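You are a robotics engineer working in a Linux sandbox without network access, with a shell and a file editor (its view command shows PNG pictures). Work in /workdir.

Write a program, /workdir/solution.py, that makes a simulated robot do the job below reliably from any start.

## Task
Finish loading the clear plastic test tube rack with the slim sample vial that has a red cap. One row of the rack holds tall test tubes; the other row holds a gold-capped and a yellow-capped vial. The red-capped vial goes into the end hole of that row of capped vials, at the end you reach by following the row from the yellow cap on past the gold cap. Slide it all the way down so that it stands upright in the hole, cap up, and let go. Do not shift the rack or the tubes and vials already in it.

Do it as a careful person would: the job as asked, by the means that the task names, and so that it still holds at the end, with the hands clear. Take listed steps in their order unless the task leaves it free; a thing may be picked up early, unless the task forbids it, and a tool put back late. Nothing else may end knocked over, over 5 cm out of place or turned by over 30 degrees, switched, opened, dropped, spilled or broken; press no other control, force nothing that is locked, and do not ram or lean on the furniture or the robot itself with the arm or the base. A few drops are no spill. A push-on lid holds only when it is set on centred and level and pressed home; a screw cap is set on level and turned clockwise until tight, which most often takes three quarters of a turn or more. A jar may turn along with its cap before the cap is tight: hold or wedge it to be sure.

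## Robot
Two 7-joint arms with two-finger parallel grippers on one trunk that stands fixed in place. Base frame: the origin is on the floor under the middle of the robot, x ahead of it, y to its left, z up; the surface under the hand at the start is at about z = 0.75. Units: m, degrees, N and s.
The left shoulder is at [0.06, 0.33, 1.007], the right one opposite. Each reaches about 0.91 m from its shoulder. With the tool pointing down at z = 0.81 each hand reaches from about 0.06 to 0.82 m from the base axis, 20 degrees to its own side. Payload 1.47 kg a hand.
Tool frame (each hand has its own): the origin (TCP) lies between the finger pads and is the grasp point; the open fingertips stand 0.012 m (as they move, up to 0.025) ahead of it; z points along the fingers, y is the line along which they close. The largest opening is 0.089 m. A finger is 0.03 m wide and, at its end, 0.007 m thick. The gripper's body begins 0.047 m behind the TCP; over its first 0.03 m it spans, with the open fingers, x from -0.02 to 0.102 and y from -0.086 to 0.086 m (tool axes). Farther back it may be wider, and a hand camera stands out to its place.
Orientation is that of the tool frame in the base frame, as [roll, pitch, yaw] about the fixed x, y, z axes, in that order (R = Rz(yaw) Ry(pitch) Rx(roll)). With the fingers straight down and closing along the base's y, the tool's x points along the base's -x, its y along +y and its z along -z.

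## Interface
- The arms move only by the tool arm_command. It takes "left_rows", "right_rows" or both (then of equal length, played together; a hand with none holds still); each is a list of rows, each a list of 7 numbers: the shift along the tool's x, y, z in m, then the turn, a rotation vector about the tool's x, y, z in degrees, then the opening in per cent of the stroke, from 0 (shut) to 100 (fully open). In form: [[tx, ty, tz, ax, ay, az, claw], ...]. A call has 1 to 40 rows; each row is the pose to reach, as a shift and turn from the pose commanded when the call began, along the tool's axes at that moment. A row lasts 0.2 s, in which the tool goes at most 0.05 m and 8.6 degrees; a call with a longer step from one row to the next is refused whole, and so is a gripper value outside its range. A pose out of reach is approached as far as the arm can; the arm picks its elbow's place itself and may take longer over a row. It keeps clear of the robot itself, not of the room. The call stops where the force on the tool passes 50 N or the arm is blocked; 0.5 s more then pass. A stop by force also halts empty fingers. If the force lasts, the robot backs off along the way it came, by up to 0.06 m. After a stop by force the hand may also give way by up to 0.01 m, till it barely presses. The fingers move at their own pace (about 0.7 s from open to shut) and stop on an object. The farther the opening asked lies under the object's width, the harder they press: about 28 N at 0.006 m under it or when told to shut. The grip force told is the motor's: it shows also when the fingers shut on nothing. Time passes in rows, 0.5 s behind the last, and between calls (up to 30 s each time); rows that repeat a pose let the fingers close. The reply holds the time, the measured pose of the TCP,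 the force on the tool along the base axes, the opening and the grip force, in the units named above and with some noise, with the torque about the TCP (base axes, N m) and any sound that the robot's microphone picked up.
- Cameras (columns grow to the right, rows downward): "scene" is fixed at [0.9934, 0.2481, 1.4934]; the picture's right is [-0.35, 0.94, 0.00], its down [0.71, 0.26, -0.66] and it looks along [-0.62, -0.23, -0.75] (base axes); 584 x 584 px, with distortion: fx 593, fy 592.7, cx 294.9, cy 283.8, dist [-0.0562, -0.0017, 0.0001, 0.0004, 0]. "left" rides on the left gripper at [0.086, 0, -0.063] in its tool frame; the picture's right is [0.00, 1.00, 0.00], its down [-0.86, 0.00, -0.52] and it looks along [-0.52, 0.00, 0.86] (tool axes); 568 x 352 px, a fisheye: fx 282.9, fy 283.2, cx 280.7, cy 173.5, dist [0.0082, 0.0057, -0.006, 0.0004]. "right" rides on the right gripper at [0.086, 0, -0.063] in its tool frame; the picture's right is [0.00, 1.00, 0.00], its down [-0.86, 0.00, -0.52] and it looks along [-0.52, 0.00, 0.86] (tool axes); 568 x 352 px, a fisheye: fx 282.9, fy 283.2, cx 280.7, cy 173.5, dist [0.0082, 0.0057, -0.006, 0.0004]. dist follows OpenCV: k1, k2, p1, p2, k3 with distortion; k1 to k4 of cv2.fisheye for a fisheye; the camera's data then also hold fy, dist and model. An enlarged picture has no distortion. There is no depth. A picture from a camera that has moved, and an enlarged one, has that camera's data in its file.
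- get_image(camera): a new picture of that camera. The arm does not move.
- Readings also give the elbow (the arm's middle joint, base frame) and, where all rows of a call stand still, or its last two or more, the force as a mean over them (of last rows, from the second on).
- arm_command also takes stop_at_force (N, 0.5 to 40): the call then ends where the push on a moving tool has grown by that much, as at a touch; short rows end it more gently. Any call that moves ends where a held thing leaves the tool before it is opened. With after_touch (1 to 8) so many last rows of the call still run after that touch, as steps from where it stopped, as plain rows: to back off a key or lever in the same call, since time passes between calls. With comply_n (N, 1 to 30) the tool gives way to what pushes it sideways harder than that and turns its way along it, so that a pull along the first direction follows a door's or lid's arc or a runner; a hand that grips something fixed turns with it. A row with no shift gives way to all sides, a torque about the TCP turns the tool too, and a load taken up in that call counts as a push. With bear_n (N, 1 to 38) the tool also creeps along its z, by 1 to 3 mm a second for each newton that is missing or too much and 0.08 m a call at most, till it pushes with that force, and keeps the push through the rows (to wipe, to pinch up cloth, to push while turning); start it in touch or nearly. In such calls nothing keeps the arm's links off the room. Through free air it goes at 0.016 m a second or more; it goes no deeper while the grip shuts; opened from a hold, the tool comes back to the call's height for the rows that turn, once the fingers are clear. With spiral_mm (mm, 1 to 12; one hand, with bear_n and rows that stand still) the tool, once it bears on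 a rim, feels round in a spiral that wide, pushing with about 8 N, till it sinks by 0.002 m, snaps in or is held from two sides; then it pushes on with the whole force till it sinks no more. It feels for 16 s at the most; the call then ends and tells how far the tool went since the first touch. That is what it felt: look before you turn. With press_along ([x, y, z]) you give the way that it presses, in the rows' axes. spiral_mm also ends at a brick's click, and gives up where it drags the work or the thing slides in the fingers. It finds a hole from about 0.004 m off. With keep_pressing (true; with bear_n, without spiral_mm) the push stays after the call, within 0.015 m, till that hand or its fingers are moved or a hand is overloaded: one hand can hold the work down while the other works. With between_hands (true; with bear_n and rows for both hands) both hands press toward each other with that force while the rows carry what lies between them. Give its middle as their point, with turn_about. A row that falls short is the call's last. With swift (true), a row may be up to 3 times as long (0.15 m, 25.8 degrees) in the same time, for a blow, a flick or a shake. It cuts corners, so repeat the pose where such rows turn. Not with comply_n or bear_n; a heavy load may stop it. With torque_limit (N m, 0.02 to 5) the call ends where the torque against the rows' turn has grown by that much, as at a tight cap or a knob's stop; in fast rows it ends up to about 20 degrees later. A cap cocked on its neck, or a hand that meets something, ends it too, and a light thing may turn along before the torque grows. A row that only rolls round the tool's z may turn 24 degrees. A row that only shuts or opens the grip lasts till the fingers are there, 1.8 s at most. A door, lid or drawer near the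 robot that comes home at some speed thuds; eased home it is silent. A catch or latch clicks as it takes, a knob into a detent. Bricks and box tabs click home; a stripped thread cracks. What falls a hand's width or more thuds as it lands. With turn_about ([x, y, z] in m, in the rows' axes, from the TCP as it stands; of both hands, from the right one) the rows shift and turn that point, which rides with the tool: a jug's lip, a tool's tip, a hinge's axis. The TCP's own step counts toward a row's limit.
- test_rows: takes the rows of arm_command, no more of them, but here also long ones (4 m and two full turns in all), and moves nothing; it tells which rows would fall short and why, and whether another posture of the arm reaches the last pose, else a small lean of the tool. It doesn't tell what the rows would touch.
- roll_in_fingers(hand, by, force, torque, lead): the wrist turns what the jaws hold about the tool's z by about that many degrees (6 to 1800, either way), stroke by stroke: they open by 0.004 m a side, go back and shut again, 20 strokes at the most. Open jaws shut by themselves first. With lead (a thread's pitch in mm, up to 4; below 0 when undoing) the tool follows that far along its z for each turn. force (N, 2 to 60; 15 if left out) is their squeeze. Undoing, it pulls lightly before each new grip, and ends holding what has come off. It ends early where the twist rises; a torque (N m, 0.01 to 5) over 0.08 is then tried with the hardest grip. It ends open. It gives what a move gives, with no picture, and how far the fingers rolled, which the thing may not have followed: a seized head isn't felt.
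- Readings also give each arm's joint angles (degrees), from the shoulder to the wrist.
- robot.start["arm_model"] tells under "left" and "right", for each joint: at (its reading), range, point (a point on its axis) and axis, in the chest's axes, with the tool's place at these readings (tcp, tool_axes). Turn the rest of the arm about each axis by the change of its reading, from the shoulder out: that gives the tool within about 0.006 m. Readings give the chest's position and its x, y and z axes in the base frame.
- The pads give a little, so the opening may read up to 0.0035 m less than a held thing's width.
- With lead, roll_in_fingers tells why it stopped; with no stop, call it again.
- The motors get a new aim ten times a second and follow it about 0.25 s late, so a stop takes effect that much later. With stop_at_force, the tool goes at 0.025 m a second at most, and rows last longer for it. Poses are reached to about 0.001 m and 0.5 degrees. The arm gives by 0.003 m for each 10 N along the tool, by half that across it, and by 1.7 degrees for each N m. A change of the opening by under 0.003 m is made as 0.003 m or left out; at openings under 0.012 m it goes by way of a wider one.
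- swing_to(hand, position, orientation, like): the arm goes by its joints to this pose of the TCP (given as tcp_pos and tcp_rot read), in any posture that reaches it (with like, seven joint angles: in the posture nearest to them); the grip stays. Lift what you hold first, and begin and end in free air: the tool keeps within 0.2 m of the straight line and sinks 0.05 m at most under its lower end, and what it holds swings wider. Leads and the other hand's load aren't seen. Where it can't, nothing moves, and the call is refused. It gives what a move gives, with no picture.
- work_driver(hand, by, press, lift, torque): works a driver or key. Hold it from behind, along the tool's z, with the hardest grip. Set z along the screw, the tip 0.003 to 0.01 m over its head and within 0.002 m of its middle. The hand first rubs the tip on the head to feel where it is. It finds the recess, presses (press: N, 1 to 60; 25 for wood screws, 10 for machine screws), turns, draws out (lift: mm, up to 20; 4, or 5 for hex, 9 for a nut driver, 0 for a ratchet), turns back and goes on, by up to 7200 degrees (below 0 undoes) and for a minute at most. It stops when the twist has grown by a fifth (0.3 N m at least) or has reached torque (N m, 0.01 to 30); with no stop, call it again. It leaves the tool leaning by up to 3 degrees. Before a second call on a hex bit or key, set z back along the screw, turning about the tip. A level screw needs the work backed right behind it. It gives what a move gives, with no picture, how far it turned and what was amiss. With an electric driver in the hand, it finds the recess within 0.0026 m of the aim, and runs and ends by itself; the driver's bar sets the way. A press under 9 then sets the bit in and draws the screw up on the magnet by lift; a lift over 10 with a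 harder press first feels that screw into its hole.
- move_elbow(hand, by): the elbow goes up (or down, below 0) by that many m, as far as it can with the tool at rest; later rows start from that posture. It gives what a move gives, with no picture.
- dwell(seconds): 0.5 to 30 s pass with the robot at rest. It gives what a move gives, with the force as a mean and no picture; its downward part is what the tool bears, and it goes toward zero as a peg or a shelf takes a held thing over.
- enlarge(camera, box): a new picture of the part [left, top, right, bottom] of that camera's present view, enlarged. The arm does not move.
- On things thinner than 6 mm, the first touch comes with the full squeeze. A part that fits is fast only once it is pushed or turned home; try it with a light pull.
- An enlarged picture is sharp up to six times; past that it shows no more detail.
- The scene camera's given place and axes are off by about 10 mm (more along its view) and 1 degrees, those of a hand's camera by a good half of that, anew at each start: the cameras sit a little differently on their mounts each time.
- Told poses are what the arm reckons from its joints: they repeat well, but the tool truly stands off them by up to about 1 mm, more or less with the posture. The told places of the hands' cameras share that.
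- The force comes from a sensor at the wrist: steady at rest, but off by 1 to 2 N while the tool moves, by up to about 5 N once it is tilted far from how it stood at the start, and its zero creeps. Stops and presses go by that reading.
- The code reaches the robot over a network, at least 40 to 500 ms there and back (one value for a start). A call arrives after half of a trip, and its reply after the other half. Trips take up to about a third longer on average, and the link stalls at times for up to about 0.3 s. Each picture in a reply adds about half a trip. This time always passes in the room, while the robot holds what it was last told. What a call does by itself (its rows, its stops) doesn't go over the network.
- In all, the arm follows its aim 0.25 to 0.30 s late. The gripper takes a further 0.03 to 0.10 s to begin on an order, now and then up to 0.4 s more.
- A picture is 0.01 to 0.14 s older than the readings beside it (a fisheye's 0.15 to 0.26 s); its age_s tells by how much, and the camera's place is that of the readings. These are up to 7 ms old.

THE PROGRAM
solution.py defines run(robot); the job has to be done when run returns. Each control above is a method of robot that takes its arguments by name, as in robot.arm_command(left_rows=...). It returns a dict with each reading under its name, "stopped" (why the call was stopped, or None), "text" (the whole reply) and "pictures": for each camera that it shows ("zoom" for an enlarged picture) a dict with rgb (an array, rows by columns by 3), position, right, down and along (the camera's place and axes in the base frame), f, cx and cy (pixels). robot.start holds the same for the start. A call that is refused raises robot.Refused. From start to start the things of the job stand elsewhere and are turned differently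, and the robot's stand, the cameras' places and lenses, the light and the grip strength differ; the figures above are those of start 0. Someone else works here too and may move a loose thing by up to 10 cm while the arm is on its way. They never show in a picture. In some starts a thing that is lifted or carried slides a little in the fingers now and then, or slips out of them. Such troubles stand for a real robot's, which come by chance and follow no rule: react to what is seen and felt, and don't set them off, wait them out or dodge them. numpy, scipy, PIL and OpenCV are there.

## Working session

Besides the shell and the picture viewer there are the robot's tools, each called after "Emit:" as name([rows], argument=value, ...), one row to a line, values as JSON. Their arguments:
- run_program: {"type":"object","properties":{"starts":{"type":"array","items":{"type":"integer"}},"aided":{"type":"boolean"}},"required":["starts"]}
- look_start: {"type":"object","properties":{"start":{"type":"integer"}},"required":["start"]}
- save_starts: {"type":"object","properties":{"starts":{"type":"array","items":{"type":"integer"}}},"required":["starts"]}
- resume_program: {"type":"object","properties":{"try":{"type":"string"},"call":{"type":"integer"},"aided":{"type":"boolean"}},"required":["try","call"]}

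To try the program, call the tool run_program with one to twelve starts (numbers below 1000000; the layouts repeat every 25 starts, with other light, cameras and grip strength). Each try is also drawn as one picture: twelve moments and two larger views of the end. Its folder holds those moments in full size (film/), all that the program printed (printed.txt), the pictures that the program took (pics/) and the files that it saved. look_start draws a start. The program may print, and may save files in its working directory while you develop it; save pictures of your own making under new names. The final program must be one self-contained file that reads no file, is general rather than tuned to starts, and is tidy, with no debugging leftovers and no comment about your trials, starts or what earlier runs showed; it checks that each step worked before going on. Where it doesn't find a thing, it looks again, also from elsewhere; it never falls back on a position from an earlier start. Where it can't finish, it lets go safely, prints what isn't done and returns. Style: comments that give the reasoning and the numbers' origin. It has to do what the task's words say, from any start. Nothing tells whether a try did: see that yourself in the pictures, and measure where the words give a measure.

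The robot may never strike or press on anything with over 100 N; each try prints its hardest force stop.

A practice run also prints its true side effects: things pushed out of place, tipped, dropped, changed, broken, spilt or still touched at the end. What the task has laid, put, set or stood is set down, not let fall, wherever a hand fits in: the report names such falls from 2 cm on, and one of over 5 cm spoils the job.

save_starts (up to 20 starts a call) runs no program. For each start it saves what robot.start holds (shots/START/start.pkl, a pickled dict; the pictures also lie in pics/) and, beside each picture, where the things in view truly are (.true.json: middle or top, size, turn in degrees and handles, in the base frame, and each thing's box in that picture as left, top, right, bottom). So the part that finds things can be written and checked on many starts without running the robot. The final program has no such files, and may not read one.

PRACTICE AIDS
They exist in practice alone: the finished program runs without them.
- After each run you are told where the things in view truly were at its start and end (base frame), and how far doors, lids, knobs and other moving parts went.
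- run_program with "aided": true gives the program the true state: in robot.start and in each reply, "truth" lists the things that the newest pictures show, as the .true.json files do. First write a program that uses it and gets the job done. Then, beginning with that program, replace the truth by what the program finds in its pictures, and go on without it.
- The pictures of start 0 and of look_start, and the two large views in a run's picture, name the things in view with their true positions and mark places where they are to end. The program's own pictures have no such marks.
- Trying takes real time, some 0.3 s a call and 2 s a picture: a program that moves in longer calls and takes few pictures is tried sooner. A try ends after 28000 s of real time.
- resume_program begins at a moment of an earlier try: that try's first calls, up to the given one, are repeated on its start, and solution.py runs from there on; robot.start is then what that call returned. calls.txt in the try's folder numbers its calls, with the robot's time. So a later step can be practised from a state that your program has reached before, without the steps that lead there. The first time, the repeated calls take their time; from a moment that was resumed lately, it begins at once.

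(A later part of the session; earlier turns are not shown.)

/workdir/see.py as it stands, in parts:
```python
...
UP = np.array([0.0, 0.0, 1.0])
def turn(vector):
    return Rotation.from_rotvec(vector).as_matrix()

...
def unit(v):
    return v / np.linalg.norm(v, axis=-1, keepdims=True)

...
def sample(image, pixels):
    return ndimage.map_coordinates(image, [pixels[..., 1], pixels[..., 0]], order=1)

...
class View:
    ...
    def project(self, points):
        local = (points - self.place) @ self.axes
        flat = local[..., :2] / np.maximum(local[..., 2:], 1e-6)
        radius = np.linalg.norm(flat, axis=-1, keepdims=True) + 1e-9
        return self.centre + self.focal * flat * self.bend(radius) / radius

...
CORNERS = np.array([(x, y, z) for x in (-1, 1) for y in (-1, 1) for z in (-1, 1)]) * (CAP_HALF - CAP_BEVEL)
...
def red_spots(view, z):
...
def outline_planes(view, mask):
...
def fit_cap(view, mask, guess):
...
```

Emit:
run_program(starts=[1014,2016,3018,4019,5020,6021,77023,880024])

```text
start 1014: the program ran to its end; ended at 50 s after 37 calls; force stops 0; side effects: none; picture: runs/009_start1014/film.png
truly, at the start (base frame, m): red-capped sample vial middle [0.388, -0.066, 0.789], turned -154.0 degrees; front left rack hole top [0.774, -0.01, 0.757], turned 86.0 degrees; square sample cap middle [0.388, -0.066, 0.831], turned -154.0 degrees; test tube middle [0.753, 0.117, 0.832], turned 90.0 degrees; test tube middle [0.752, 0.092, 0.832], turned 90.0 degrees; test tube middle [0.75, 0.067, 0.832], turned 90.0 degrees; test tube middle [0.748, 0.042, 0.832], turned 90.0 degrees; test tube middle [0.746, 0.017, 0.832], turned 90.0 degrees; toner cap middle [0.751, -0.314, 0.918], turned 178.0 degrees; square sample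 cap middle [0.781, 0.09, 0.842], turned 86.0 degrees; wide sample cap middle [0.777, 0.04, 0.82], turned 90.0 degrees; white wiping cloth middle [0.625, 0.37, 0.754], its own corners [[0.688, 0.314, 0.754], [0.67, 0.442, 0.754], [0.561, 0.427, 0.754], [0.579, 0.298, 0.755]], 100% lying open; test tube rack middle [0.763, 0.054, 0.786], turned 86.0 degrees; large storage basket middle [0.626, 0.432, 0.83], turned 89.0 degrees; yellow-capped sample vial middle [0.781, 0.09, 0.798], turned 86.0 degrees; gold-capped sample vial middle [0.777, 0.04, 0.787], turned 90.0 degrees
truly, at the end (base frame, m): red-capped sample vial middle [0.774, -0.009, 0.796], turned -45.0 degrees; front left rack hole top [0.774, -0.01, 0.757], turned 86.0 degrees; square sample cap middle [0.774, -0.009, 0.838], turned -45.0 degrees; test tube middle [0.746, 0.017, 0.832], turned 90.0 degrees; dropper cap middle [0.797, -0.05, 0.806], turned 125.0 degrees; test tube middle [0.748, 0.042, 0.832], turned 90.0 degrees; dropper cap middle [0.816, -0.015, 0.804], turned 120.0 degrees; wide sample cap middle [0.777, 0.04, 0.82], turned 90.0 degrees; test tube middle [0.75, 0.067, 0.832], turned 90.0 degrees; square sample cap middle [0.781, 0.09, 0.842], turned 86.0 degrees; test tube middle [0.752, 0.092, 0.832], turned 90.0 degrees; dropper bottle middle [0.797, -0.05, 0.785], turned 125.0 degrees; gold-capped sample vial middle [0.777, 0.04, 0.787], turned 90.0 degrees; test tube middle [0.753, 0.117, 0.832], turned 90.0 degrees; dropper bottle middle [0.816, -0.015, 0.783], turned 120.0 degrees; test tube rack middle [0.763, 0.054, 0.786], turned 86.0 degrees

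start 2016: the program ran to its end; ended at 70 s after 37 calls; force stops 0; side effects: none; picture: runs/009_start2016/film.png
truly, at the start (base frame, m): red-capped sample vial middle [0.474, -0.047, 0.789], turned 165.0 degrees; front left rack hole top [0.774, 0.04, 0.757], turned 86.0 degrees; square sample cap middle [0.474, -0.047, 0.831], turned 165.0 degrees; toner cap middle [0.751, -0.264, 0.918], turned 178.0 degrees
truly, at the end (base frame, m): red-capped sample vial middle [0.775, 0.041, 0.796], turned -135.0 degrees; front left rack hole top [0.774, 0.04, 0.757], turned 86.0 degrees; square sample cap middle [0.775, 0.041, 0.838], turned -135.0 degrees; test tube middle [0.746, 0.067, 0.832], turned 90.0 degrees; dropper cap middle [0.796, -0.001, 0.806], turned 125.0 degrees; test tube middle [0.748, 0.092, 0.832], turned 90.0 degrees; dropper cap middle [0.816, 0.034, 0.804], turned 120.0 degrees; wide sample cap middle [0.777, 0.09, 0.82], turned 90.0 degrees; test tube middle [0.75, 0.117, 0.832], turned 90.0 degrees; square sample cap middle [0.781, 0.14, 0.842], turned 86.0 degrees; test tube middle [0.752, 0.142, 0.832], turned 90.0 degrees; dropper bottle middle [0.796, -0.001, 0.785], turned 125.0 degrees; gold-capped sample vial middle [0.777, 0.09, 0.787], turned 90.0 degrees; test tube middle [0.753, 0.167, 0.832], turned 90.0 degrees; dropper bottle middle [0.816, 0.034, 0.783], turned 120.0 degrees; test tube rack middle [0.764, 0.104, 0.786], turned 86.0 degrees

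start 3018: the program ran to its end; ended at 58 s after 37 calls; force stops 0; side effects: none; picture: runs/009_start3018/film.png
truly, at the start (base frame, m): red-capped sample vial middle [0.413, -0.104, 0.789], turned 133.0 degrees; front left rack hole top [0.724, -0.01, 0.757], turned 86.0 degrees; square sample cap middle [0.413, -0.104, 0.831], turned 133.0 degrees; test tube middle [0.702, 0.092, 0.832], turned 90.0 degrees; test tube middle [0.703, 0.117, 0.832], turned 90.0 degrees; test tube middle [0.7, 0.067, 0.832], turned 90.0 degrees; test tube middle [0.698, 0.042, 0.832], turned 90.0 degrees; test tube middle [0.696, 0.017, 0.832], turned 90.0 degrees; square sample cap middle [0.731, 0.09, 0.842], turned 86.0 degrees; wide sample cap middle [0.727, 0.04, 0.82], turned 90.0 degrees; test tube rack middle [0.713, 0.054, 0.786], turned 86.0 degrees; yellow-capped sample vial middle [0.731, 0.09, 0.798], turned 86.0 degrees; gold-capped sample vial middle [0.727, 0.04, 0.787], turned 90.0 degrees; white wiping cloth middle [0.575, 0.37, 0.754], its own corners [[0.638, 0.313, 0.754], [0.621, 0.442, 0.754], [0.512, 0.427, 0.754], [0.53, 0.298, 0.755]], 100% lying open; dropper cap middle [0.746, -0.051, 0.806], turned 125.0 degrees; slim glass vial middle [0.73, 0.296, 0.819], turned 88.0 degrees
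truly, at the end (base frame, m): red-capped sample vial middle [0.724, -0.01, 0.796], turned -135.0 degrees; front left rack hole top [0.724, -0.01, 0.757], turned 86.0 degrees; square sample cap middle [0.724, -0.01, 0.838], turned -135.0 degrees; test tube middle [0.696, 0.017, 0.832], turned 90.0 degrees; dropper cap middle [0.746, -0.051, 0.806], turned 125.0 degrees; test tube middle [0.698, 0.042, 0.832], turned 90.0 degrees; dropper cap middle [0.766, -0.016, 0.804], turned 120.0 degrees; wide sample cap middle [0.727, 0.04, 0.82], turned 90.0 degrees; test tube middle [0.7, 0.067, 0.832], turned 90.0 degrees; square sample cap middle [0.731, 0.09, 0.842], turned 86.0 degrees; test tube middle [0.702, 0.092, 0.832], turned 90.0 degrees; dropper bottle middle [0.746, -0.051, 0.785], turned 125.0 degrees; gold-capped sample vial middle [0.727, 0.04, 0.787], turned 90.0 degrees; test tube middle [0.703, 0.117, 0.832], turned 90.0 degrees; dropper bottle middle [0.766, -0.016, 0.783], turned 120.0 degrees; test tube rack middle [0.714, 0.054, 0.786], turned 86.0 degrees

start 4019: the program ran to its end; ended at 54 s after 37 calls; force stops 0; side effects: none; picture: runs/009_start4019/film.png
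truly, at the start (base frame, m): red-capped sample vial middle [0.417, -0.047, 0.789], turned -136.0 degrees; front left rack hole top [0.774, 0.04, 0.757], turned 86.0 degrees; toner cap middle [0.751, -0.264, 0.918], turned 178.0 degrees; square sample cap middle [0.417, -0.047, 0.831], turned -136.0 degrees; toner bottle middle [0.751, -0.264, 0.835], turned 178.0 degrees; sample cap middle [0.783, -0.239, 0.815], turned 90.0 degrees; sample cap middle [0.792, -0.261, 0.814], turned 90.0 degrees; flacon cap middle [0.729, -0.179, 0.764], turned 93.0 degrees; lettered box lid middle [0.622, -0.504, 0.778], turned 91.0 degrees; wide sample cap middle [0.808, -0.26, 0.813], turned 90.0 degrees; white-capped sample tube middle [0.783, -0.239, 0.781], turned 90.0 degrees; yellow-capped sample tube middle [0.792, -0.261, 0.781], turned 90.0 degrees; flat gift box middle [0.622, -0.504, 0.77], turned 91.0 degrees; wide frosted sample tube middle [0.808, -0.26, 0.78], turned 90.0 degrees; green perfume flacon middle [0.781, -0.176, 0.764], turned 93.0 degrees; test tube middle [0.75, 0.117, 0.832], turned 90.0 degrees
truly, at the end (base frame, m): red-capped sample vial middle [0.775, 0.04, 0.796], turned -45.0 degrees; front left rack hole top [0.774, 0.04, 0.757], turned 86.0 degrees; square sample cap middle [0.775, 0.04, 0.838], turned -45.0 degrees; test tube middle [0.746, 0.067, 0.832], turned 90.0 degrees; dropper cap middle [0.797, 0.0, 0.806], turned 125.0 degrees; test tube middle [0.748, 0.092, 0.832], turned 90.0 degrees; dropper cap middle [0.816, 0.035, 0.804], turned 120.0 degrees; wide sample cap middle [0.777, 0.09, 0.82], turned 90.0 degrees; test tube middle [0.75, 0.117, 0.832], turned 90.0 degrees; square sample cap middle [0.781, 0.14, 0.842],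 turned 86.0 degrees; test tube middle [0.752, 0.142, 0.832], turned 90.0 degrees; dropper bottle middle [0.797, 0.0, 0.785], turned 125.0 degrees; gold-capped sample vial middle [0.777, 0.09, 0.787], turned 90.0 degrees; test tube middle [0.753, 0.167, 0.832], turned 90.0 degrees; dropper bottle middle [0.816, 0.035, 0.783], turned 120.0 degrees; test tube rack middle [0.763, 0.104, 0.786], turned 86.0 degrees

start 5020: the program ran to its end; ended at 62 s after 37 calls; force stops 0; side effects: none; picture: runs/009_start5020/film.png
truly, at the start (base frame, m): red-capped sample vial middle [0.412, -0.016, 0.789], turned 4.0 degrees; front left rack hole top [0.774, 0.04, 0.757], turned 86.0 degrees; square sample cap middle [0.412, -0.016, 0.831], turned 4.0 degrees; toner cap middle [0.751, -0.264, 0.918], turned 178.0 degrees; toner bottle middle [0.751, -0.264, 0.835], turned 178.0 degrees; flacon cap middle [0.729, -0.179, 0.764], turned 93.0 degrees; sample cap middle [0.783, -0.239, 0.815], turned 90.0 degrees; flacon cap middle [0.733, -0.071, 0.764], turned 84.0 degrees; sample cap middle [0.792, -0.261, 0.814], turned 90.0 degrees
truly, at the end (base frame, m): red-capped sample vial middle [0.774, 0.041, 0.796], turned 45.0 degrees; front left rack hole top [0.774, 0.04, 0.757], turned 86.0 degrees; square sample cap middle [0.774, 0.041, 0.838], turned 45.0 degrees; test tube middle [0.746, 0.067, 0.832], turned 90.0 degrees; dropper cap middle [0.797, 0.0, 0.806], turned 125.0 degrees; test tube middle [0.748, 0.092, 0.832], turned 90.0 degrees; dropper cap middle [0.816, 0.035, 0.804], turned 120.0 degrees; wide sample cap middle [0.777, 0.09, 0.82], turned 90.0 degrees; test tube middle [0.75, 0.117, 0.832], turned 90.0 degrees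; square sample cap middle [0.781, 0.14, 0.842], turned 86.0 degrees; test tube middle [0.752, 0.142, 0.832], turned 90.0 degrees; dropper bottle middle [0.797, 0.0, 0.785], turned 125.0 degrees; gold-capped sample vial middle [0.777, 0.09, 0.787], turned 90.0 degrees; test tube middle [0.753, 0.167, 0.832], turned 90.0 degrees; dropper bottle middle [0.816, 0.035, 0.783], turned 120.0 degrees; test tube rack middle [0.763, 0.104, 0.786], turned 86.0 degrees

start 6021: the program ran to its end; ended at 51 s after 37 calls; force stops 0; side effects: none; picture: runs/009_start6021/film.png
truly, at the start (base frame, m): red-capped sample vial middle [0.526, 0.013, 0.789], turned -91.0 degrees; front left rack hole top [0.724, 0.04, 0.757], turned 86.0 degrees; square sample cap middle [0.526, 0.013, 0.831], turned -91.0 degrees; test tube middle [0.703, 0.167, 0.832], turned 90.0 degrees; test tube middle [0.702, 0.142, 0.832], turned 90.0 degrees; large storage basket middle [0.576, 0.482, 0.83], turned 89.0 degrees; test tube middle [0.7, 0.117, 0.832], turned 90.0 degrees; white wiping cloth middle [0.575, 0.42, 0.754], its own corners [[0.638, 0.364, 0.754], [0.62, 0.492, 0.754], [0.511, 0.477, 0.754], [0.529, 0.348, 0.755]], 100% lying open; square sample cap middle [0.731, 0.14, 0.842], turned 86.0 degrees; test tube middle [0.698, 0.092, 0.832], turned 90.0 degrees; sample cap middle [0.55, 0.52, 0.818], turned 90.0 degrees; slim glass vial middle [0.73, 0.346, 0.819], turned 88.0 degrees; test tube middle [0.696, 0.067, 0.832], turned 90.0 degrees; slim glass vial middle [0.731, 0.365, 0.819], turned 88.0 degrees; slim glass vial middle [0.733, 0.384, 0.819], turned 88.0 degrees; yellow-capped sample vial middle [0.731, 0.14, 0.798], turned 86.0 degrees
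truly, at the end (base frame, m): red-capped sample vial middle [0.723, 0.041, 0.796], turned -46.0 degrees; front left rack hole top [0.724, 0.04, 0.757], turned 86.0 degrees; square sample cap middle [0.723, 0.041, 0.838], turned -46.0 degrees; test tube middle [0.696, 0.067, 0.832], turned 90.0 degrees; dropper cap middle [0.747, 0.0, 0.806], turned 125.0 degrees; test tube middle [0.698, 0.092, 0.832], turned 90.0 degrees; dropper cap middle [0.766, 0.035, 0.804], turned 120.0 degrees; wide sample cap middle [0.727, 0.09, 0.82], turned 90.0 degrees; test tube middle [0.7, 0.117, 0.832], turned 90.0 degrees; square sample cap middle [0.731, 0.14, 0.842], turned 86.0 degrees; test tube middle [0.702, 0.142, 0.832], turned 90.0 degrees; dropper bottle middle [0.747, 0.0, 0.785], turned 125.0 degrees; gold-capped sample vial middle [0.727, 0.09, 0.787], turned 90.0 degrees; test tube middle [0.703, 0.167, 0.832], turned 90.0 degrees; dropper bottle middle [0.766, 0.035, 0.783], turned 120.0 degrees; test tube rack middle [0.713, 0.104, 0.786], turned 86.0 degrees

start 77023: the program ran to its end; ended at 60 s after 37 calls; force stops 0; side effects: none; picture: runs/009_start77023/film.png
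truly, at the start (base frame, m): red-capped sample vial middle [0.322, 0.0, 0.789], turned -90.0 degrees; front left rack hole top [0.724, 0.09, 0.757], turned 86.0 degrees; square sample cap middle [0.322, 0.0, 0.831], turned -90.0 degrees; toner cap middle [0.701, -0.214, 0.918], turned 178.0 degrees; test tube middle [0.698, 0.142, 0.832], turned 90.0 degrees; test tube middle [0.7, 0.167, 0.832], turned 90.0 degrees; test tube middle [0.696, 0.117, 0.832], turned 90.0 degrees; test tube middle [0.702, 0.192, 0.832], turned 90.0 degrees; toner bottle middle [0.701, -0.214, 0.835], turned 178.0 degrees; test tube middle [0.703, 0.217, 0.832], turned 90.0 degrees
truly, at the end (base frame, m): red-capped sample vial middle [0.724, 0.091, 0.796], turned -45.0 degrees; front left rack hole top [0.724, 0.09, 0.757], turned 86.0 degrees; square sample cap middle [0.724, 0.091, 0.838], turned -45.0 degrees; test tube middle [0.696, 0.117, 0.832], turned 90.0 degrees; dropper cap middle [0.746, 0.05, 0.806], turned 125.0 degrees; test tube middle [0.698, 0.142, 0.832], turned 90.0 degrees; dropper cap middle [0.766, 0.085, 0.804], turned 120.0 degrees; wide sample cap middle [0.727, 0.14, 0.82], turned 90.0 degrees; test tube middle [0.7, 0.167, 0.832], turned 90.0 degrees; square sample cap middle [0.731, 0.19, 0.842], turned 86.0 degrees; test tube middle [0.702, 0.192, 0.832], turned 90.0 degrees; dropper bottle middle [0.746, 0.05, 0.785], turned 125.0 degrees; gold-capped sample vial middle [0.727, 0.14, 0.787], turned 90.0 degrees; test tube middle [0.703, 0.217, 0.832], turned 90.0 degrees; dropper bottle middle [0.766, 0.085, 0.783], turned 120.0 degrees; test tube rack middle [0.713, 0.154, 0.786], turned 86.0 degrees

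start 880024: the program ran to its end; ended at 54 s after 37 calls; force stops 0; side effects: none; picture: runs/009_start880024/film.png
truly, at the start (base frame, m): red-capped sample vial middle [0.496, 0.054, 0.789], turned 97.0 degrees; front left rack hole top [0.724, 0.09, 0.757], turned 86.0 degrees; square sample cap middle [0.496, 0.054, 0.831], turned 97.0 degrees; test tube middle [0.702, 0.192, 0.832], turned 90.0 degrees; test tube middle [0.7, 0.167, 0.832], turned 90.0 degrees; test tube middle [0.703, 0.217, 0.832], turned 90.0 degrees; toner cap middle [0.701, -0.214, 0.918], turned 178.0 degrees; test tube middle [0.698, 0.142, 0.832], turned 90.0 degrees; test tube middle [0.696, 0.117, 0.832], turned 90.0 degrees; square sample cap middle [0.731, 0.19, 0.842], turned 86.0 degrees; wide sample cap middle [0.727, 0.14, 0.82], turned 90.0 degrees; test tube rack middle [0.713, 0.154, 0.786], turned 86.0 degrees; yellow-capped sample vial middle [0.731, 0.19, 0.798], turned 86.0 degrees; toner bottle middle [0.701, -0.214, 0.835], turned 178.0 degrees; gold-capped sample vial middle [0.727, 0.14, 0.787], turned 90.0 degrees; flacon cap middle [0.679, -0.129, 0.764], turned 93.0 degrees
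truly, at the end (base frame, m): red-capped sample vial middle [0.723, 0.091, 0.796], turned 135.0 degrees; front left rack hole top [0.724, 0.09, 0.757], turned 86.0 degrees; square sample cap middle [0.723, 0.091, 0.838], turned 135.0 degrees; test tube middle [0.696, 0.117, 0.832], turned 90.0 degrees; dropper cap middle [0.746, 0.049, 0.806], turned 125.0 degrees; test tube middle [0.698, 0.142, 0.832], turned 90.0 degrees; dropper cap middle [0.766, 0.084, 0.804], turned 120.0 degrees; wide sample cap middle [0.727, 0.14, 0.82], turned 90.0 degrees; test tube middle [0.7, 0.167, 0.832], turned 90.0 degrees; square sample cap middle [0.731, 0.19, 0.842], turned 86.0 degrees; test tube middle [0.702, 0.192, 0.832], turned 90.0 degrees; dropper bottle middle [0.746, 0.049, 0.785], turned 125.0 degrees; gold-capped sample vial middle [0.727, 0.14, 0.787], turned 90.0 degrees; test tube middle [0.703, 0.217, 0.832], turned 90.0 degrees; dropper bottle middle [0.766, 0.084, 0.783], turned 120.0 degrees; test tube rack middle [0.714, 0.154, 0.786], turned 86.0 degrees
```

```bash
cd /workdir && cat runs/00[789]_*/notes.txt | grep "^refit" | sed 's/SEATERR.*//; s/[][]/ /g' | python3 -c "
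import sys,numpy as np
a=np.array([[float(x) for x in l.split()[1:]] for l in sys.stdin]); np.set_printoptions(precision=2,suppress=True,linewidth=200)
for k in (0,1): print(np.percentile(a[k::2],[0,50,100],axis=0))"
cat runs/00[789]_*/notes.txt | grep "^cap" | awk '{print $3,$(NF>9?7:NF)}' | tr -d ']' | python3 -c "
import sys,numpy as np
a=np.array([[float(x) for x in l.split()[:1]] for l in sys.stdin]).reshape(-1,5); print(a.max(0))"
grep -h "^survey" runs/00[789]_*/notes.txt | sed 's/np.int64//g; s/.*{//; s/}.*//' | sort | uniq -c
cat > t8.py <<'EOF'
import glob,pickle,re
from see import *
import see
np.set_printoptions(precision=2,suppress=True,linewidth=220)
D=[]; out=[]
for d in sorted(glob.glob('runs/00[789]_*')):
    st,log=pickle.load(open(d+'/log.pkl','rb'))
    l=[x for x in open(d+'/notes.txt') if x.startswith('survey')][0]
    a,b=re.findall(r'\[([^\]]*)\]',l)[:2]; m=np.r_[np.array(a.split(),float)/1000,np.radians(np.array(b.split(),float))]
    Z={i+1:View(o['pictures']['zoom'],m) for i,(n,k,o) in enumerate(log) if n=='enlarge'}
    for i in (15,17):
        v=Z[i]; p,mask=red_spots(v,0.83)[0]; c,yaw,_=fit_cap(v,mask,p); D.append((v.place,outline_planes(v,mask),c,yaw))
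    r=Rotation.from_euler('xyz',log[18][2]['right_tcp_rot'],degrees=True).as_matrix(); left=-r[:,1]; f=unit(np.cross(left,UP)); A=np.column_stack([f,left,np.cross(f,left)])
    v=Z[20]; top=v.axes.T@(c+0.0109*UP-v.place); Ac=v.axes.T@A
    row=[]
    for i in (20,22,24,29,33):
        v=Z[i]; T=v.place+v.axes@top; X=v.axes@Ac
        ahead,aside=np.arange(-0.009,-0.004,0.00002),np.arange(-0.0025,0.0025,0.00005)
        px=v.project(T+ahead[:,None,None]*X[:,0]+aside[:,None]*X[:,1])
        g=ndimage.gaussian_filter1d(sample(v.rgb[...,1],px).mean(1),5,order=1)
        row.append(ahead[g.argmin()]*1000)
    out.append(row)
out=np.array(out); print(out[:,0]); print((out[:,1:]-out[:,:1]).T)
def res(x):
    h=np.array([x[0],x[0],x[1]]); o=[]
    K=np.sign(CORNERS)*(h-x[2])
    for i,(pl,N,c,yaw) in enumerate(D):
        p=x[3+4*i:7+4*i]
        o.append((((np.r_[p[:2],0.841+p[3]-x[1]]+K@turn(p[2]*UP).T-pl)@N.T).max(0)+x[2])/0.0001); o.append([p[3]/0.0002])
    return np.concatenate(o)
D=D[:30]
o=least_squares(res,np.r_[0.007,0.01,0.001,np.concatenate([np.r_[d[2][:2],np.radians(d[3]),0] for d in D])],x_scale='jac')
print(o.x[:3]*1000,np.sqrt(np.mean(o.fun**2))*0.1)
EOF
python3 t8.py
```

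```text
[[-2.61 -1.23 -0.96 -0.06 -0.37 -0.1   0.    0.    0.    0.    0.    0.19]
 [ 0.    0.23  0.4   0.05  0.    0.01  0.    0.    0.46  0.87  0.9   0.59]
 [ 1.84  1.76  1.81  0.2   0.38  0.16  0.    0.    0.81  0.92  0.94  0.67]]
[[-0.9  -0.66 -2.08 -0.4  -0.31 -0.11  0.    0.29  0.93  0.94  0.94  0.47]
 [ 0.18  0.01 -0.12 -0.03 -0.01  0.    0.    0.55  0.95  0.95  0.95  0.52]
 [ 1.88  1.79  0.98  0.05  0.31  0.1   0.    0.89  0.96  0.96  0.96  0.62]]
[0.058 0.058 0.039 0.044 0.036]
     23 'tubes': ((-3), (-2), (-1), (0), (1)), 'empty': (((-4), 0), ((-4), 1), ((-3), 0), ((-1), 0)), 'target': (-4)Traceback (most recent call last):
  File "/workdir/t8.py", line 17, in <module>
    v=Z[i]; T=v.place+v.axes@top; X=v.axes@Ac
      ~^^^
KeyError: 29
```

```bash
cd /workdir && grep -n enlarge runs/007_start9/calls.txt | cut -d' ' -f1 | tr '\n' ' '; sed -i 's/(20,22,24,29,33)/(20,22,24,29,33)/' t8.py; python3 - <<'EOF'
import pickle,glob
for d in sorted(glob.glob('/workdir/runs/00[789]_*')):
    st,log=pickle.load(open(d+'/log.pkl','rb'))
    z=[i+1 for i,(n,k,o) in enumerate(log) if n=='enlarge']
    if z!=[3,5,7,11,13,15,17,20,22,24,25,28,29,33,37]: print(d,z,[n[:3] for n,k,o in log])
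EOF
grep "^refit" runs/00[789]_*/notes.txt | awk -F'[][]' '{split($6,a," "); if (a[5]<0.8) print}' | cut -c1-200
```

```text
3:3 5:5 7:7 11:11 13:13 15:15 17:17 20:20 22:22 24:24 25:25 28:28 29:29 33:33 37:37 /workdir/runs/008_start102 [3, 5, 7, 11, 13, 15, 17, 20, 22, 23, 24, 27, 28, 32, 36] ['arm', 'swi', 'enl', 'swi', 'enl', 'swi', 'enl', 'arm', 'swi', 'get', 'enl', 'swi', 'enl', 'arm', 'enl', 'arm', 'enl', 'arm', 'arm', 'enl', 'arm', 'enl', 'enl', 'enl', 'arm', 'arm', 'enl', 'enl', 'arm', 'arm', 'arm', 'enl', 'arm', 'arm', 'arm', 'enl']
/workdir/runs/009_start1014 [3, 5, 7, 11, 13, 15, 17, 20, 22, 23, 24, 27, 28, 32, 36] ['arm', 'swi', 'enl', 'swi', 'enl', 'swi', 'enl', 'arm', 'swi', 'get', 'enl', 'swi', 'enl', 'arm', 'enl', 'arm', 'enl', 'arm', 'arm', 'enl', 'arm', 'enl', 'enl', 'enl', 'arm', 'arm', 'enl', 'enl', 'arm', 'arm', 'arm', 'enl', 'arm', 'arm', 'arm', 'enl']
runs/008_start102/notes.txt:refit [-1.17 -1.18  1.81] [ 0.07 -0.37  0.13] [0. 0. 0. 0. 0.] 0.482 SEATERR [1.01 0.4  1.99]
runs/009_start1014/notes.txt:refit [-2.61 -0.19  0.03] [0.2  0.38 0.01] [0. 0. 0. 0. 0.] 0.191
```

```bash
cd /workdir && grep -h -B2 -A5 "REFUSED" runs/008_start102/notes.txt runs/009_start1014/notes.txt | cut -c1-330; sed -i 's/for i in (20,22,24,29,33):/for i in (20,22,24 if 25 in Z else 23,29 if 25 in Z else 28,33 if 25 in Z else 32):/' t8.py; python3 t8.py; grep -h "#23" runs/00[789]_*/notes.txt | cut -c1-90
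```

```text
  #21 arm_c 30.600 [0.3796, -0.0357, 0.944] [-32 -10  88 126 -28  64 114] [0.3, 0.0, -0.3] 0.014  
held 0.014 [-0.06  0.02 -0.07  0.22] [0. 0. 0.] foot [384.87 -38.43 851.22] up [0.03 0.04] TRUE [0.383, -0.039, 0.889] 136.000 1 [0.85, 0.929]
  REFUSED swing_to it found no way there; nothing moved
held 0.014 [-0.06  0.01  0.02  0.04] [0. 0. 0.] foot [384.99 -38.27 851.51] up [-0.01  0.02] TRUE [0.383, -0.039, 0.89] 136.000 1 [0.85, 0.929]
refit [-1.17 -1.18  1.81] [ 0.07 -0.37  0.13] [0. 0. 0. 0. 0.] 0.482 SEATERR [1.01 0.4  1.99]
  #25 arm_c 36.100 [0.7227, 0.0347, 0.9519] [-141  -39  164   79   36   33  -41] [-0.1, -0.2, 0.2] 0.014  
  #26 arm_c 37.400 [0.7226, 0.0349, 0.9241] [-138  -41  160   80   42   32  -45] [0.1, -0.2, -0.3] 0.014  
refit [ 0.96  1.79 -0.9 ] [-0.01  0.31 -0.11] [0.   0.66 0.95 0.95 0.95] 0.563 SEATERR [1.97 2.18 1.09]
--
  #21 arm_c 32.200 [0.3857, -0.0637, 0.9438] [-47 -28  93 120  -5  70 110] [0.2, 0.1, 0.0] 0.014  
held 0.014 [-0.4   0.01 -0.08  0.05] [-0.1   1.17 -0.85] foot [387.91 -71.54 849.93] up [-0.39  0.79]
  REFUSED swing_to it found no way there; nothing moved
held 0.014 [-0.4   0.01 -0.04  0.03] [-0.25  0.71 -1.08] foot [388.03 -71.48 849.38] up [-0.5   0.98]
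refit [-2.61 -0.19  0.03] [0.2  0.38 0.01] [0. 0. 0. 0. 0.] 0.191
  #25 arm_c 37.500 [0.7683, -0.0156, 0.9518] [-147  -44  162   69   39   41  -46] [0.4, -0.3, 0.4] 0.014  
  #26 arm_c 38.700 [0.7682, -0.016, 0.9244] [-144  -47  158   71   46   39  -50] [0.4, -0.2, 0.4] 0.014  
refit [ 1.88  0.02 -2.08] [-0.4  -0.31 -0.03] [0.   0.34 0.95 0.95 0.96] 0.623
[-6.36 -6.56 -6.34 -6.54 -6.26 -6.18 -6.4  -6.22 -6.46 -6.16 -6.44 -6.32 -6.48 -6.46 -6.46 -6.3  -6.64 -6.18 -6.44 -6.32 -6.2  -6.36 -6.44]
[[ 0.    0.    0.    0.    0.   -0.08 -0.02  0.   -0.02  0.02  0.02  0.    0.    0.02  0.   -0.36  0.    0.    0.    0.02  0.    0.    0.02]
 [-0.06 -0.1   0.    0.02 -0.1  -0.1   0.02 -0.02  0.04  0.06  0.06  0.04  0.02  0.1   0.   -0.36  0.02  0.02  0.04  0.12  0.02  0.12  0.04]
 [-0.06 -0.2   0.    0.04 -0.08 -0.16  0.04  0.    0.06  0.06  0.08  0.04  0.02  0.1   0.02 -0.42  0.02  0.02  0.06  0.12  0.04  0.12  0.04]
 [-0.06 -0.24  0.    0.04 -0.08 -0.16  0.04  0.    0.06  0.08  0.08  0.06  0.02  0.12  0.02 -0.42  0.02  0.02  0.06  0.14  0.04  0.12  0.04]]
[ 6.86 11.16  1.6 ] 0.03513885834055477
  #23 swing 37.200 [0.6325, -0.0477, 0.9592] [-38  35  68 111 -41  25   5] [0.0, -0.1, 0.1
  #23 swing 34.300 [0.6383, -0.049, 0.961] [-34  31  63 111 -31  24  -2] [-0.5, 0.4, -1.6]
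  #23 swing 34.800 [0.6359, -0.0987, 0.9586] [-46  32  70 116 -33  23  -5] [-0.4, 0.1, -0.
  #23 swing 41.200 [0.6841, -0.047, 0.9607] [-34  49  71  98 -54  36   8] [0.0, 0.0, 0.0] 
  #23 swing 35.000 [0.6334, -0.047, 0.9594] [-33  29  62 112 -29  22  -3] [-0.3, 0.0, -0.5
  #23 swing 35.400 [0.6316, 0.0016, 0.9603] [-30  39  67 106 -50  29  14] [0.2, 0.0, -0.3]
  #23 swing 38.100 [0.6846, -0.0983, 0.96] [-42  47  72 102 -49  34   1] [-0.2, -0.1, -0.1
  #23 swing 35.000 [0.6326, 0.0013, 0.9598] [-29  39  66 106 -49  28  14] [-0.2, 0.2, 0.2]
  #23 swing 36.800 [0.6851, -0.0492, 0.96] [-34  50  71  97 -54  36   7] [0.0, -0.1, -0.3]
  #23 swing 36.000 [0.6344, -0.0482, 0.9603] [-33  30  62 112 -30  22  -3] [-1.1, -1.9, -0
  #23 swing 36.500 [0.6316, -0.05, 0.9603] [-41  40  74 110 -50  29  10] [-0.2, 0.2, -0.4]
  #23 swing 35.700 [0.632, -0.0986, 0.9609] [-47  32  71 116 -32  24  -6] [-0.1, 0.1, -0.2
  #23 swing 37.100 [0.6831, -0.0497, 0.9597] [-34  47  69  99 -51  34   7] [-0.3, 0.3, -0.
  #23 swing 39.600 [0.6373, -0.0476, 0.9608] [-33  31  62 111 -30  22  -3] [-0.4, 0.1, -0.
  #23 swing 47.500 [0.6836, -0.0499, 0.9593] [-34  48  69  99 -52  33   6] [0.0, -0.1, 0.2
  #23 swing 39.500 [0.6331, -0.0973, 0.9604] [-49  38  76 115 -43  27   1] [2.2, -0.2, 0.9
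  #23 swing 38.100 [0.6819, -0.049, 0.9603] [-34  47  70  99 -52  34   7] [-0.1, 0.0, 0.2]
  #23 swing 42.500 [0.6838, -0.0496, 0.9599] [-34  48  69  98 -51  34   6] [-0.6, 0.4, -0.
  #23 swing 35.700 [0.6338, -0.0488, 0.9587] [-39  38  71 110 -48  28  10] [0.0, 0.0, 0.2]
  #23 swing 42.000 [0.6345, 0.0001, 0.9602] [-30  40  67 105 -49  30  13] [-0.5, -0.3, -0.
  #23 swing 38.000 [0.634, 0.0019, 0.9594] [-29  40  66 105 -50  29  14] [-0.6, 1.2, 0.4] 
```

```bash
cd /workdir && python3 - <<'EOF'
import pickle,glob,numpy as np
from scipy.spatial.transform import Rotation as R
np.set_printoptions(precision=0,suppress=True,linewidth=220)
for d in sorted(glob.glob('/workdir/runs/00[789]_*')):
    st,log=pickle.load(open(d+'/log.pkl','rb'))
    o=log[15][2]; A=R.from_euler('xyz',o['right_tcp_rot'],degrees=True).as_matrix(); p=np.array(o['right_tcp_pos'])
    print(d[-6:],(p[:2]*100).round(),round(np.degrees(np.arctan2(A[1,2],A[0,2]))),*[np.array(log[i-1][2]['right_joint angles']).astype(int) for i in (6,9,12,16)],round(log[15][2]['right_elbow'][2],2))
EOF
```

```text
tart22 [33. -2.] -53 [ -9  42  57  88 -61  34  30] [ -7 -13  69 121 -21  74 112] [-30 -33  85 121   0  71 104] [-44 -39 104 128   6  55 107] 1.23
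start3 [37. -2.] -46 [ -8  45  59  85 -63  36  30] [ 55   0   6 116 -34  77 118] [ 54   1   6 119 -34  74 121] [ 53  13   6 125 -41  59 132] 1.28
start9 [52. -9.] -70 [-12  33  52  96 -51  27  28] [ 44   5  -3 111 -38  66 103] [ 56  19 -16  97 -27  78 119] [ 54  28 -15 104 -28  64 126] 1.24
art100 [57. -4.] -73 [ -1  47  51  76 -57  37  25] [ 54  17 -14  97 -33  67  99] [ 57  35 -22  75 -19  85 114] [ 56  41 -21  84 -19  70 120] 1.19
art101 [37. -4.] -65 [-10  41  57  89 -60  33  30] [-14 -17  68 123 -19  69 106] [-45 -32  92 115   0  75 108] [-56 -39 108 123   6  59 111] 1.22
art102 [38. -4.] -44 [ -9  43  58  87 -62  35  30] [-20 -14  74 121 -21  69 106] [-25 -11  80 124 -25  66 110] [-57 -24 112 131 -16  46 112] 1.27
art104 [38.  4.] -49 [ -1  47  56  79 -61  37  28] [ 73   9 -10 105 -31  79 118] [ 72  12 -10 105 -30  78 122] [ 71  22  -9 112 -32  63 130] 1.26
art105 [57. -4.] -45 [-10  45  55  82 -59  36  28] [ 51  17 -10  96 -34  67  99] [ 50  20 -10  97 -35  64 101] [ 50  30 -11 103 -38  51 111] 1.24
art106 [38.  4.] -32 [  1  44  50  80 -55  34  25] [ 74  11 -11 103 -31  79 117] [ 73   6 -10 114 -36  67 111] [ 71  17 -10 120 -41  52 121] 1.27
art107 [52. -5.] -1 [ -5  49  57  76 -62  39  27] [ 53  12  -9 103 -35  68 103] [ 45   0 -10 128 -43  29  69] [ 45  14 -14 129 -66  16  95] 1.28
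art108 [45. -4.] 5 [ -9  43  58  86 -61  35  30] [ 69   4 -17 112 -35  72 110] [ 42 -12   0 140 -43  29  71] [ 36   4   0 140 -77  18 104] 1.29
art110 [53. -3.] -36 [ -9  42  57  87 -60  34  30] [ 58  13 -13 101 -34  69 103] [ 57  12 -13 108 -37  59  99] [ 55  23 -14 114 -43  44 110] 1.26
art111 [43. -3.] -49 [-12  32  50  97 -51  26  28] [ 68   3 -13 113 -35  73 112] [ 76   7 -23 114 -33  71 116] [ 73  18 -22 120 -34  55 124] 1.27
art112 [40. -5.] -21 [ -3  52  59  72 -65  42  27] [-22 -11  74 120 -26  68 107] [ 41 -12  12 136 -41  51  98] [ 38   2  13 141 -59  40 119] 1.3
art113 [49. -0.] -32 [ -9  43  59  86 -62  35  31] [ 67  13 -18 101 -32  71 106] [ 50  10   0 110 -40  60 103] [ 50  21  -2 115 -48  48 115] 1.26
rt1014 [39. -6.] -64 [ -8  46  54  79 -59  36  26] [-10 -16  61 125 -21  67 104] [-45 -27  90 118  -6  72 109] [-59 -35 108 126   1  56 111] 1.24
rt2016 [47. -4.] -15 [ -4  51  59  74 -64  40  27] [ 68   4 -19 112 -36  70 109] [ 38  -4   6 130 -44  44  90] [ 37   9   4 133 -63  33 111] 1.29
rt3018 [ 41. -10.] -47 [-12  32  50  97 -51  26  28] [  6 -14  41 129 -28  65 104] [ -8 -13  55 130 -27  62 107] [ -8  11  58 134 -54  59 134] 1.29
rt4019 [41. -4.] -46 [ -4  52  58  73 -63  40  26] [ 45   0  10 117 -36  73 114] [ 44   1  10 120 -36  70 117] [ 44  12   9 126 -44  57 130] 1.28
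rt5020 [40. -2.] 4 [ -4  52  58  73 -64  41  27] [ 71   3 -13 112 -34  75 115] [ 45 -13   3 140 -44  34  78] [ 40   3   5 142 -73  23 108] 1.3
rt6021 [52.  1.] -1 [ -8  44  58  85 -62  36  30] [ 64  20 -17  92 -30  72 103] [  9   7  33 119 -48  37  78] [ 15  21  26 120 -73  32 101] 1.26
t77023 [32. -0.] 1 [  0  46  55  79 -59  37  27] [-17 -13  81 118 -20  76 114] [ 49 -20  14 144 -38  44  89] [ 41  -3  19 148 -64  32 115] 1.3
880024 [49.  5.] 7 [  0  45  52  79 -56  35  26] [ 67  22 -14  89 -30  76 107] [ 13   6  34 120 -47  34  74] [ 19  21  26 121 -74  29  99] 1.26
```

```bash
cd /workdir && python3 - <<'EOF'
import pickle,glob,numpy as np,kin
np.set_printoptions(precision=0,suppress=True,linewidth=220)
foot=np.array([-0.003,0,0.015])+0.08*np.array([-np.sin(np.radians(35)),0,np.cos(np.radians(35))])
for d in sorted(glob.glob('/workdir/runs/00[789]_*')):
    st,log=pickle.load(open(d+'/log.pkl','rb')); kin.S=st
    q=st['right_joint angles']; out=[]
    for i,(n,k,o) in enumerate(log):
        if 'right_joint angles' not in o: continue
        q2=np.array(o['right_joint angles'])
        if n=='swing_to' and i+1 in (2,6,9,12,23):
            P=[kin.fk(q+(q2-q)*t) for t in np.linspace(0,1,30)]
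            X=np.array([p+(a@foot if i>20 else 0) for p,a in P]); u=X[-1]-X[0]; u/=np.linalg.norm(u)
            dev=(X-X[0])-np.outer((X-X[0])@u,u)
            out.append(f"#{i+1} dev {np.linalg.norm(dev,axis=1).max()*1000:3.0f} sink {(min(X[0,2],X[-1,2])-X[:,2].min())*1000:3.0f} xover {(X[:,0].max()-max(X[0,0],X[-1,0]))*1000:3.0f} |")
        q=q2
    print(d[-6:],*out)
EOF
```

```text
tart22 #2 dev  58 sink   1 xover   0 | #6 dev  14 sink   5 xover   0 | #9 dev  58 sink   0 xover   0 | #12 dev   4 sink   0 xover   0 | #23 dev  63 sink   0 xover   0 |
start3 #2 dev  68 sink   0 xover   0 | #6 dev  16 sink   7 xover   0 | #9 dev  82 sink  53 xover   0 | #12 dev   0 sink   0 xover   0 | #23 dev  69 sink  60 xover   0 |
start9 #2 dev  20 sink   0 xover   0 | #6 dev  13 sink   3 xover   0 | #9 dev  54 sink  47 xover   0 | #12 dev   3 sink   0 xover   1 | #23 dev  96 sink  95 xover   0 |
art100 #2 dev  65 sink   0 xover   0 | #6 dev  20 sink  12 xover   0 | #9 dev  74 sink  62 xover   0 | #12 dev   7 sink   0 xover   2 | #23 dev 135 sink 133 xover   0 |
art101 #2 dev  39 sink   0 xover   0 | #6 dev  15 sink   6 xover   0 | #9 dev  55 sink   0 xover   0 | #12 dev   1 sink   0 xover   0 | #23 dev  80 sink   0 xover   0 |
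art102 #2 dev  26 sink   0 xover   0 | #6 dev  16 sink   7 xover   0 | #9 dev  61 sink   0 xover   0 | #12 dev   1 sink   0 xover   0 |
art104 #2 dev  15 sink   0 xover   0 | #6 dev  19 sink  11 xover   0 | #9 dev  90 sink  67 xover   0 | #12 dev   0 sink   0 xover   0 | #23 dev  93 sink  87 xover   0 |
art105 #2 dev  69 sink   0 xover   0 | #6 dev  18 sink   9 xover   0 | #9 dev  75 sink  67 xover   0 | #12 dev   0 sink   0 xover   0 | #23 dev 113 sink 110 xover   0 |
art106 #2 dev  18 sink   7 xover   0 | #6 dev  14 sink   5 xover   0 | #9 dev  80 sink  60 xover   0 | #12 dev   2 sink   0 xover   2 | #23 dev  88 sink  83 xover   0 |
art107 #2 dev  33 sink   0 xover   0 | #6 dev  27 sink  21 xover   0 | #9 dev  85 sink  64 xover   0 | #12 dev  12 sink   0 xover  11 | #23 dev  96 sink  90 xover   0 |
art108 #2 dev  24 sink   0 xover   0 | #6 dev  15 sink   6 xover   0 | #9 dev  89 sink  71 xover   0 | #12 dev  13 sink   0 xover  12 | #23 dev  53 sink  46 xover   0 |
art110 #2 dev  68 sink   1 xover   0 | #6 dev  14 sink   6 xover   0 | #9 dev  80 sink  73 xover   0 | #12 dev   1 sink   0 xover   0 | #23 dev 103 sink 103 xover   0 |
art111 #2 dev  44 sink   2 xover   0 | #6 dev  12 sink   2 xover   0 | #9 dev  65 sink  55 xover   0 | #12 dev   0 sink   0 xover   0 | #23 dev  99 sink  94 xover   0 |
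art112 #2 dev  72 sink   0 xover   0 | #6 dev  29 sink  23 xover   0 | #9 dev  88 sink   0 xover   0 | #12 dev   7 sink   0 xover   4 | #23 dev  80 sink  64 xover   0 |
art113 #2 dev  25 sink   0 xover   0 | #6 dev  17 sink   7 xover   0 | #9 dev  91 sink  81 xover   0 | #12 dev   2 sink   0 xover   0 | #23 dev  63 sink  60 xover   0 |
rt1014 #2 dev  84 sink   0 xover   0 | #6 dev  19 sink  11 xover   0 | #9 dev  71 sink   0 xover   0 | #12 dev   1 sink   0 xover   0 |
rt2016 #2 dev  59 sink   0 xover   0 | #6 dev  29 sink  24 xover   0 | #9 dev 106 sink  71 xover   0 | #12 dev   5 sink   0 xover   4 | #23 dev  81 sink  72 xover   0 |
rt3018 #2 dev  40 sink   0 xover   0 | #6 dev  12 sink   2 xover   0 | #9 dev  33 sink   8 xover   0 | #12 dev   0 sink   0 xover   0 | #23 dev  47 sink  31 xover   0 |
rt4019 #2 dev  52 sink  24 xover   0 | #6 dev  31 sink  25 xover   0 | #9 dev  89 sink  39 xover   0 | #12 dev   0 sink   0 xover   0 | #23 dev  87 sink  74 xover   0 |
rt5020 #2 dev  83 sink   0 xover   0 | #6 dev  27 sink  22 xover   0 | #9 dev 107 sink  65 xover   0 | #12 dev  13 sink   0 xover  12 | #23 dev  78 sink  67 xover   0 |
rt6021 #2 dev  21 sink   0 xover   0 | #6 dev  15 sink   6 xover   0 | #9 dev  91 sink  86 xover   0 | #12 dev  18 sink   0 xover  16 | #23 dev  44 sink  40 xover   0 |
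t77023 #2 dev  33 sink   0 xover   0 | #6 dev  18 sink   9 xover   0 | #9 dev  88 sink   0 xover   0 | #12 dev  18 sink   0 xover  17 | #23 dev  67 sink  51 xover   0 |
880024 #2 dev   9 sink   0 xover   0 | #6 dev  15 sink   6 xover   0 | #9 dev  79 sink  70 xover   0 | #12 dev  20 sink   0 xover  19 | #23 dev  34 sink  30 xover   0 |
```

```bash
cd /workdir && python3 - <<'EOF'
import pickle,numpy as np,cv2
rows=[]
for d,ids in (('009_start1014',(17,20,22,28)),('007_start3',(17,20,22,29))):
    st,log=pickle.load(open(f'runs/{d}/log.pkl','rb'))
    rows.append(np.hstack([log[i-1][2]['pictures']['zoom']['rgb'][90:490,84:484,::-1] for i in ids]))
cv2.imwrite('pics/a.png',np.clip(np.vstack(rows)*1.4,0,255))
EOF
grep -E "^(closed|held)" runs/009_start1014/notes.txt runs/007_start3/notes.txt -h| cut -c1-80
```

```text
closed 0.014 [-6.06  9.97 -7.98  4.52] [ 3.08 -0.16  7.11]
held 0.014 [-0.4   0.01 -0.08  0.05] [-0.1   1.17 -0.85] foot [387.91 -71.54 849
held 0.014 [-0.4   0.01 -0.04  0.03] [-0.25  0.71 -1.08] foot [388.03 -71.48 849
held 0.014 [-0.37 -0.07 -0.09 -0.02] [-0.22  0.65 -0.7 ] foot [771.75 -15.4  829
held 0.014 [-0.4  -0.07 -0.1  -0.02] [-0.23  0.71 -0.76] foot [775.29 -12.46 758
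closed 0.014 [-6.21 10.16 -4.93  7.7 ] [3.01 0.49 5.56]
held 0.014 [ 0.01  0.   -0.01  0.02] [0. 0. 0.] foot [377.53 -18.66 850.05] up [
held 0.014 [-0.11 -0.    0.02  0.12] [0. 0. 0.] foot [643.62 -45.16 867.16] up [
held 0.014 [-0.25  0.01  0.02  0.08] [-0.13  0.49 -0.66] foot [725.89  41.97 830
held 0.014 [-0.3  -0.01 -0.03  0.04] [-0.13  0.64 -0.66] foot [725.57  41.76 759[ WARN:0@0.059] global loadsave.cpp:1063 imwrite_ Unsupported depth image for selected encoder is fallbacked to CV_8U.
```

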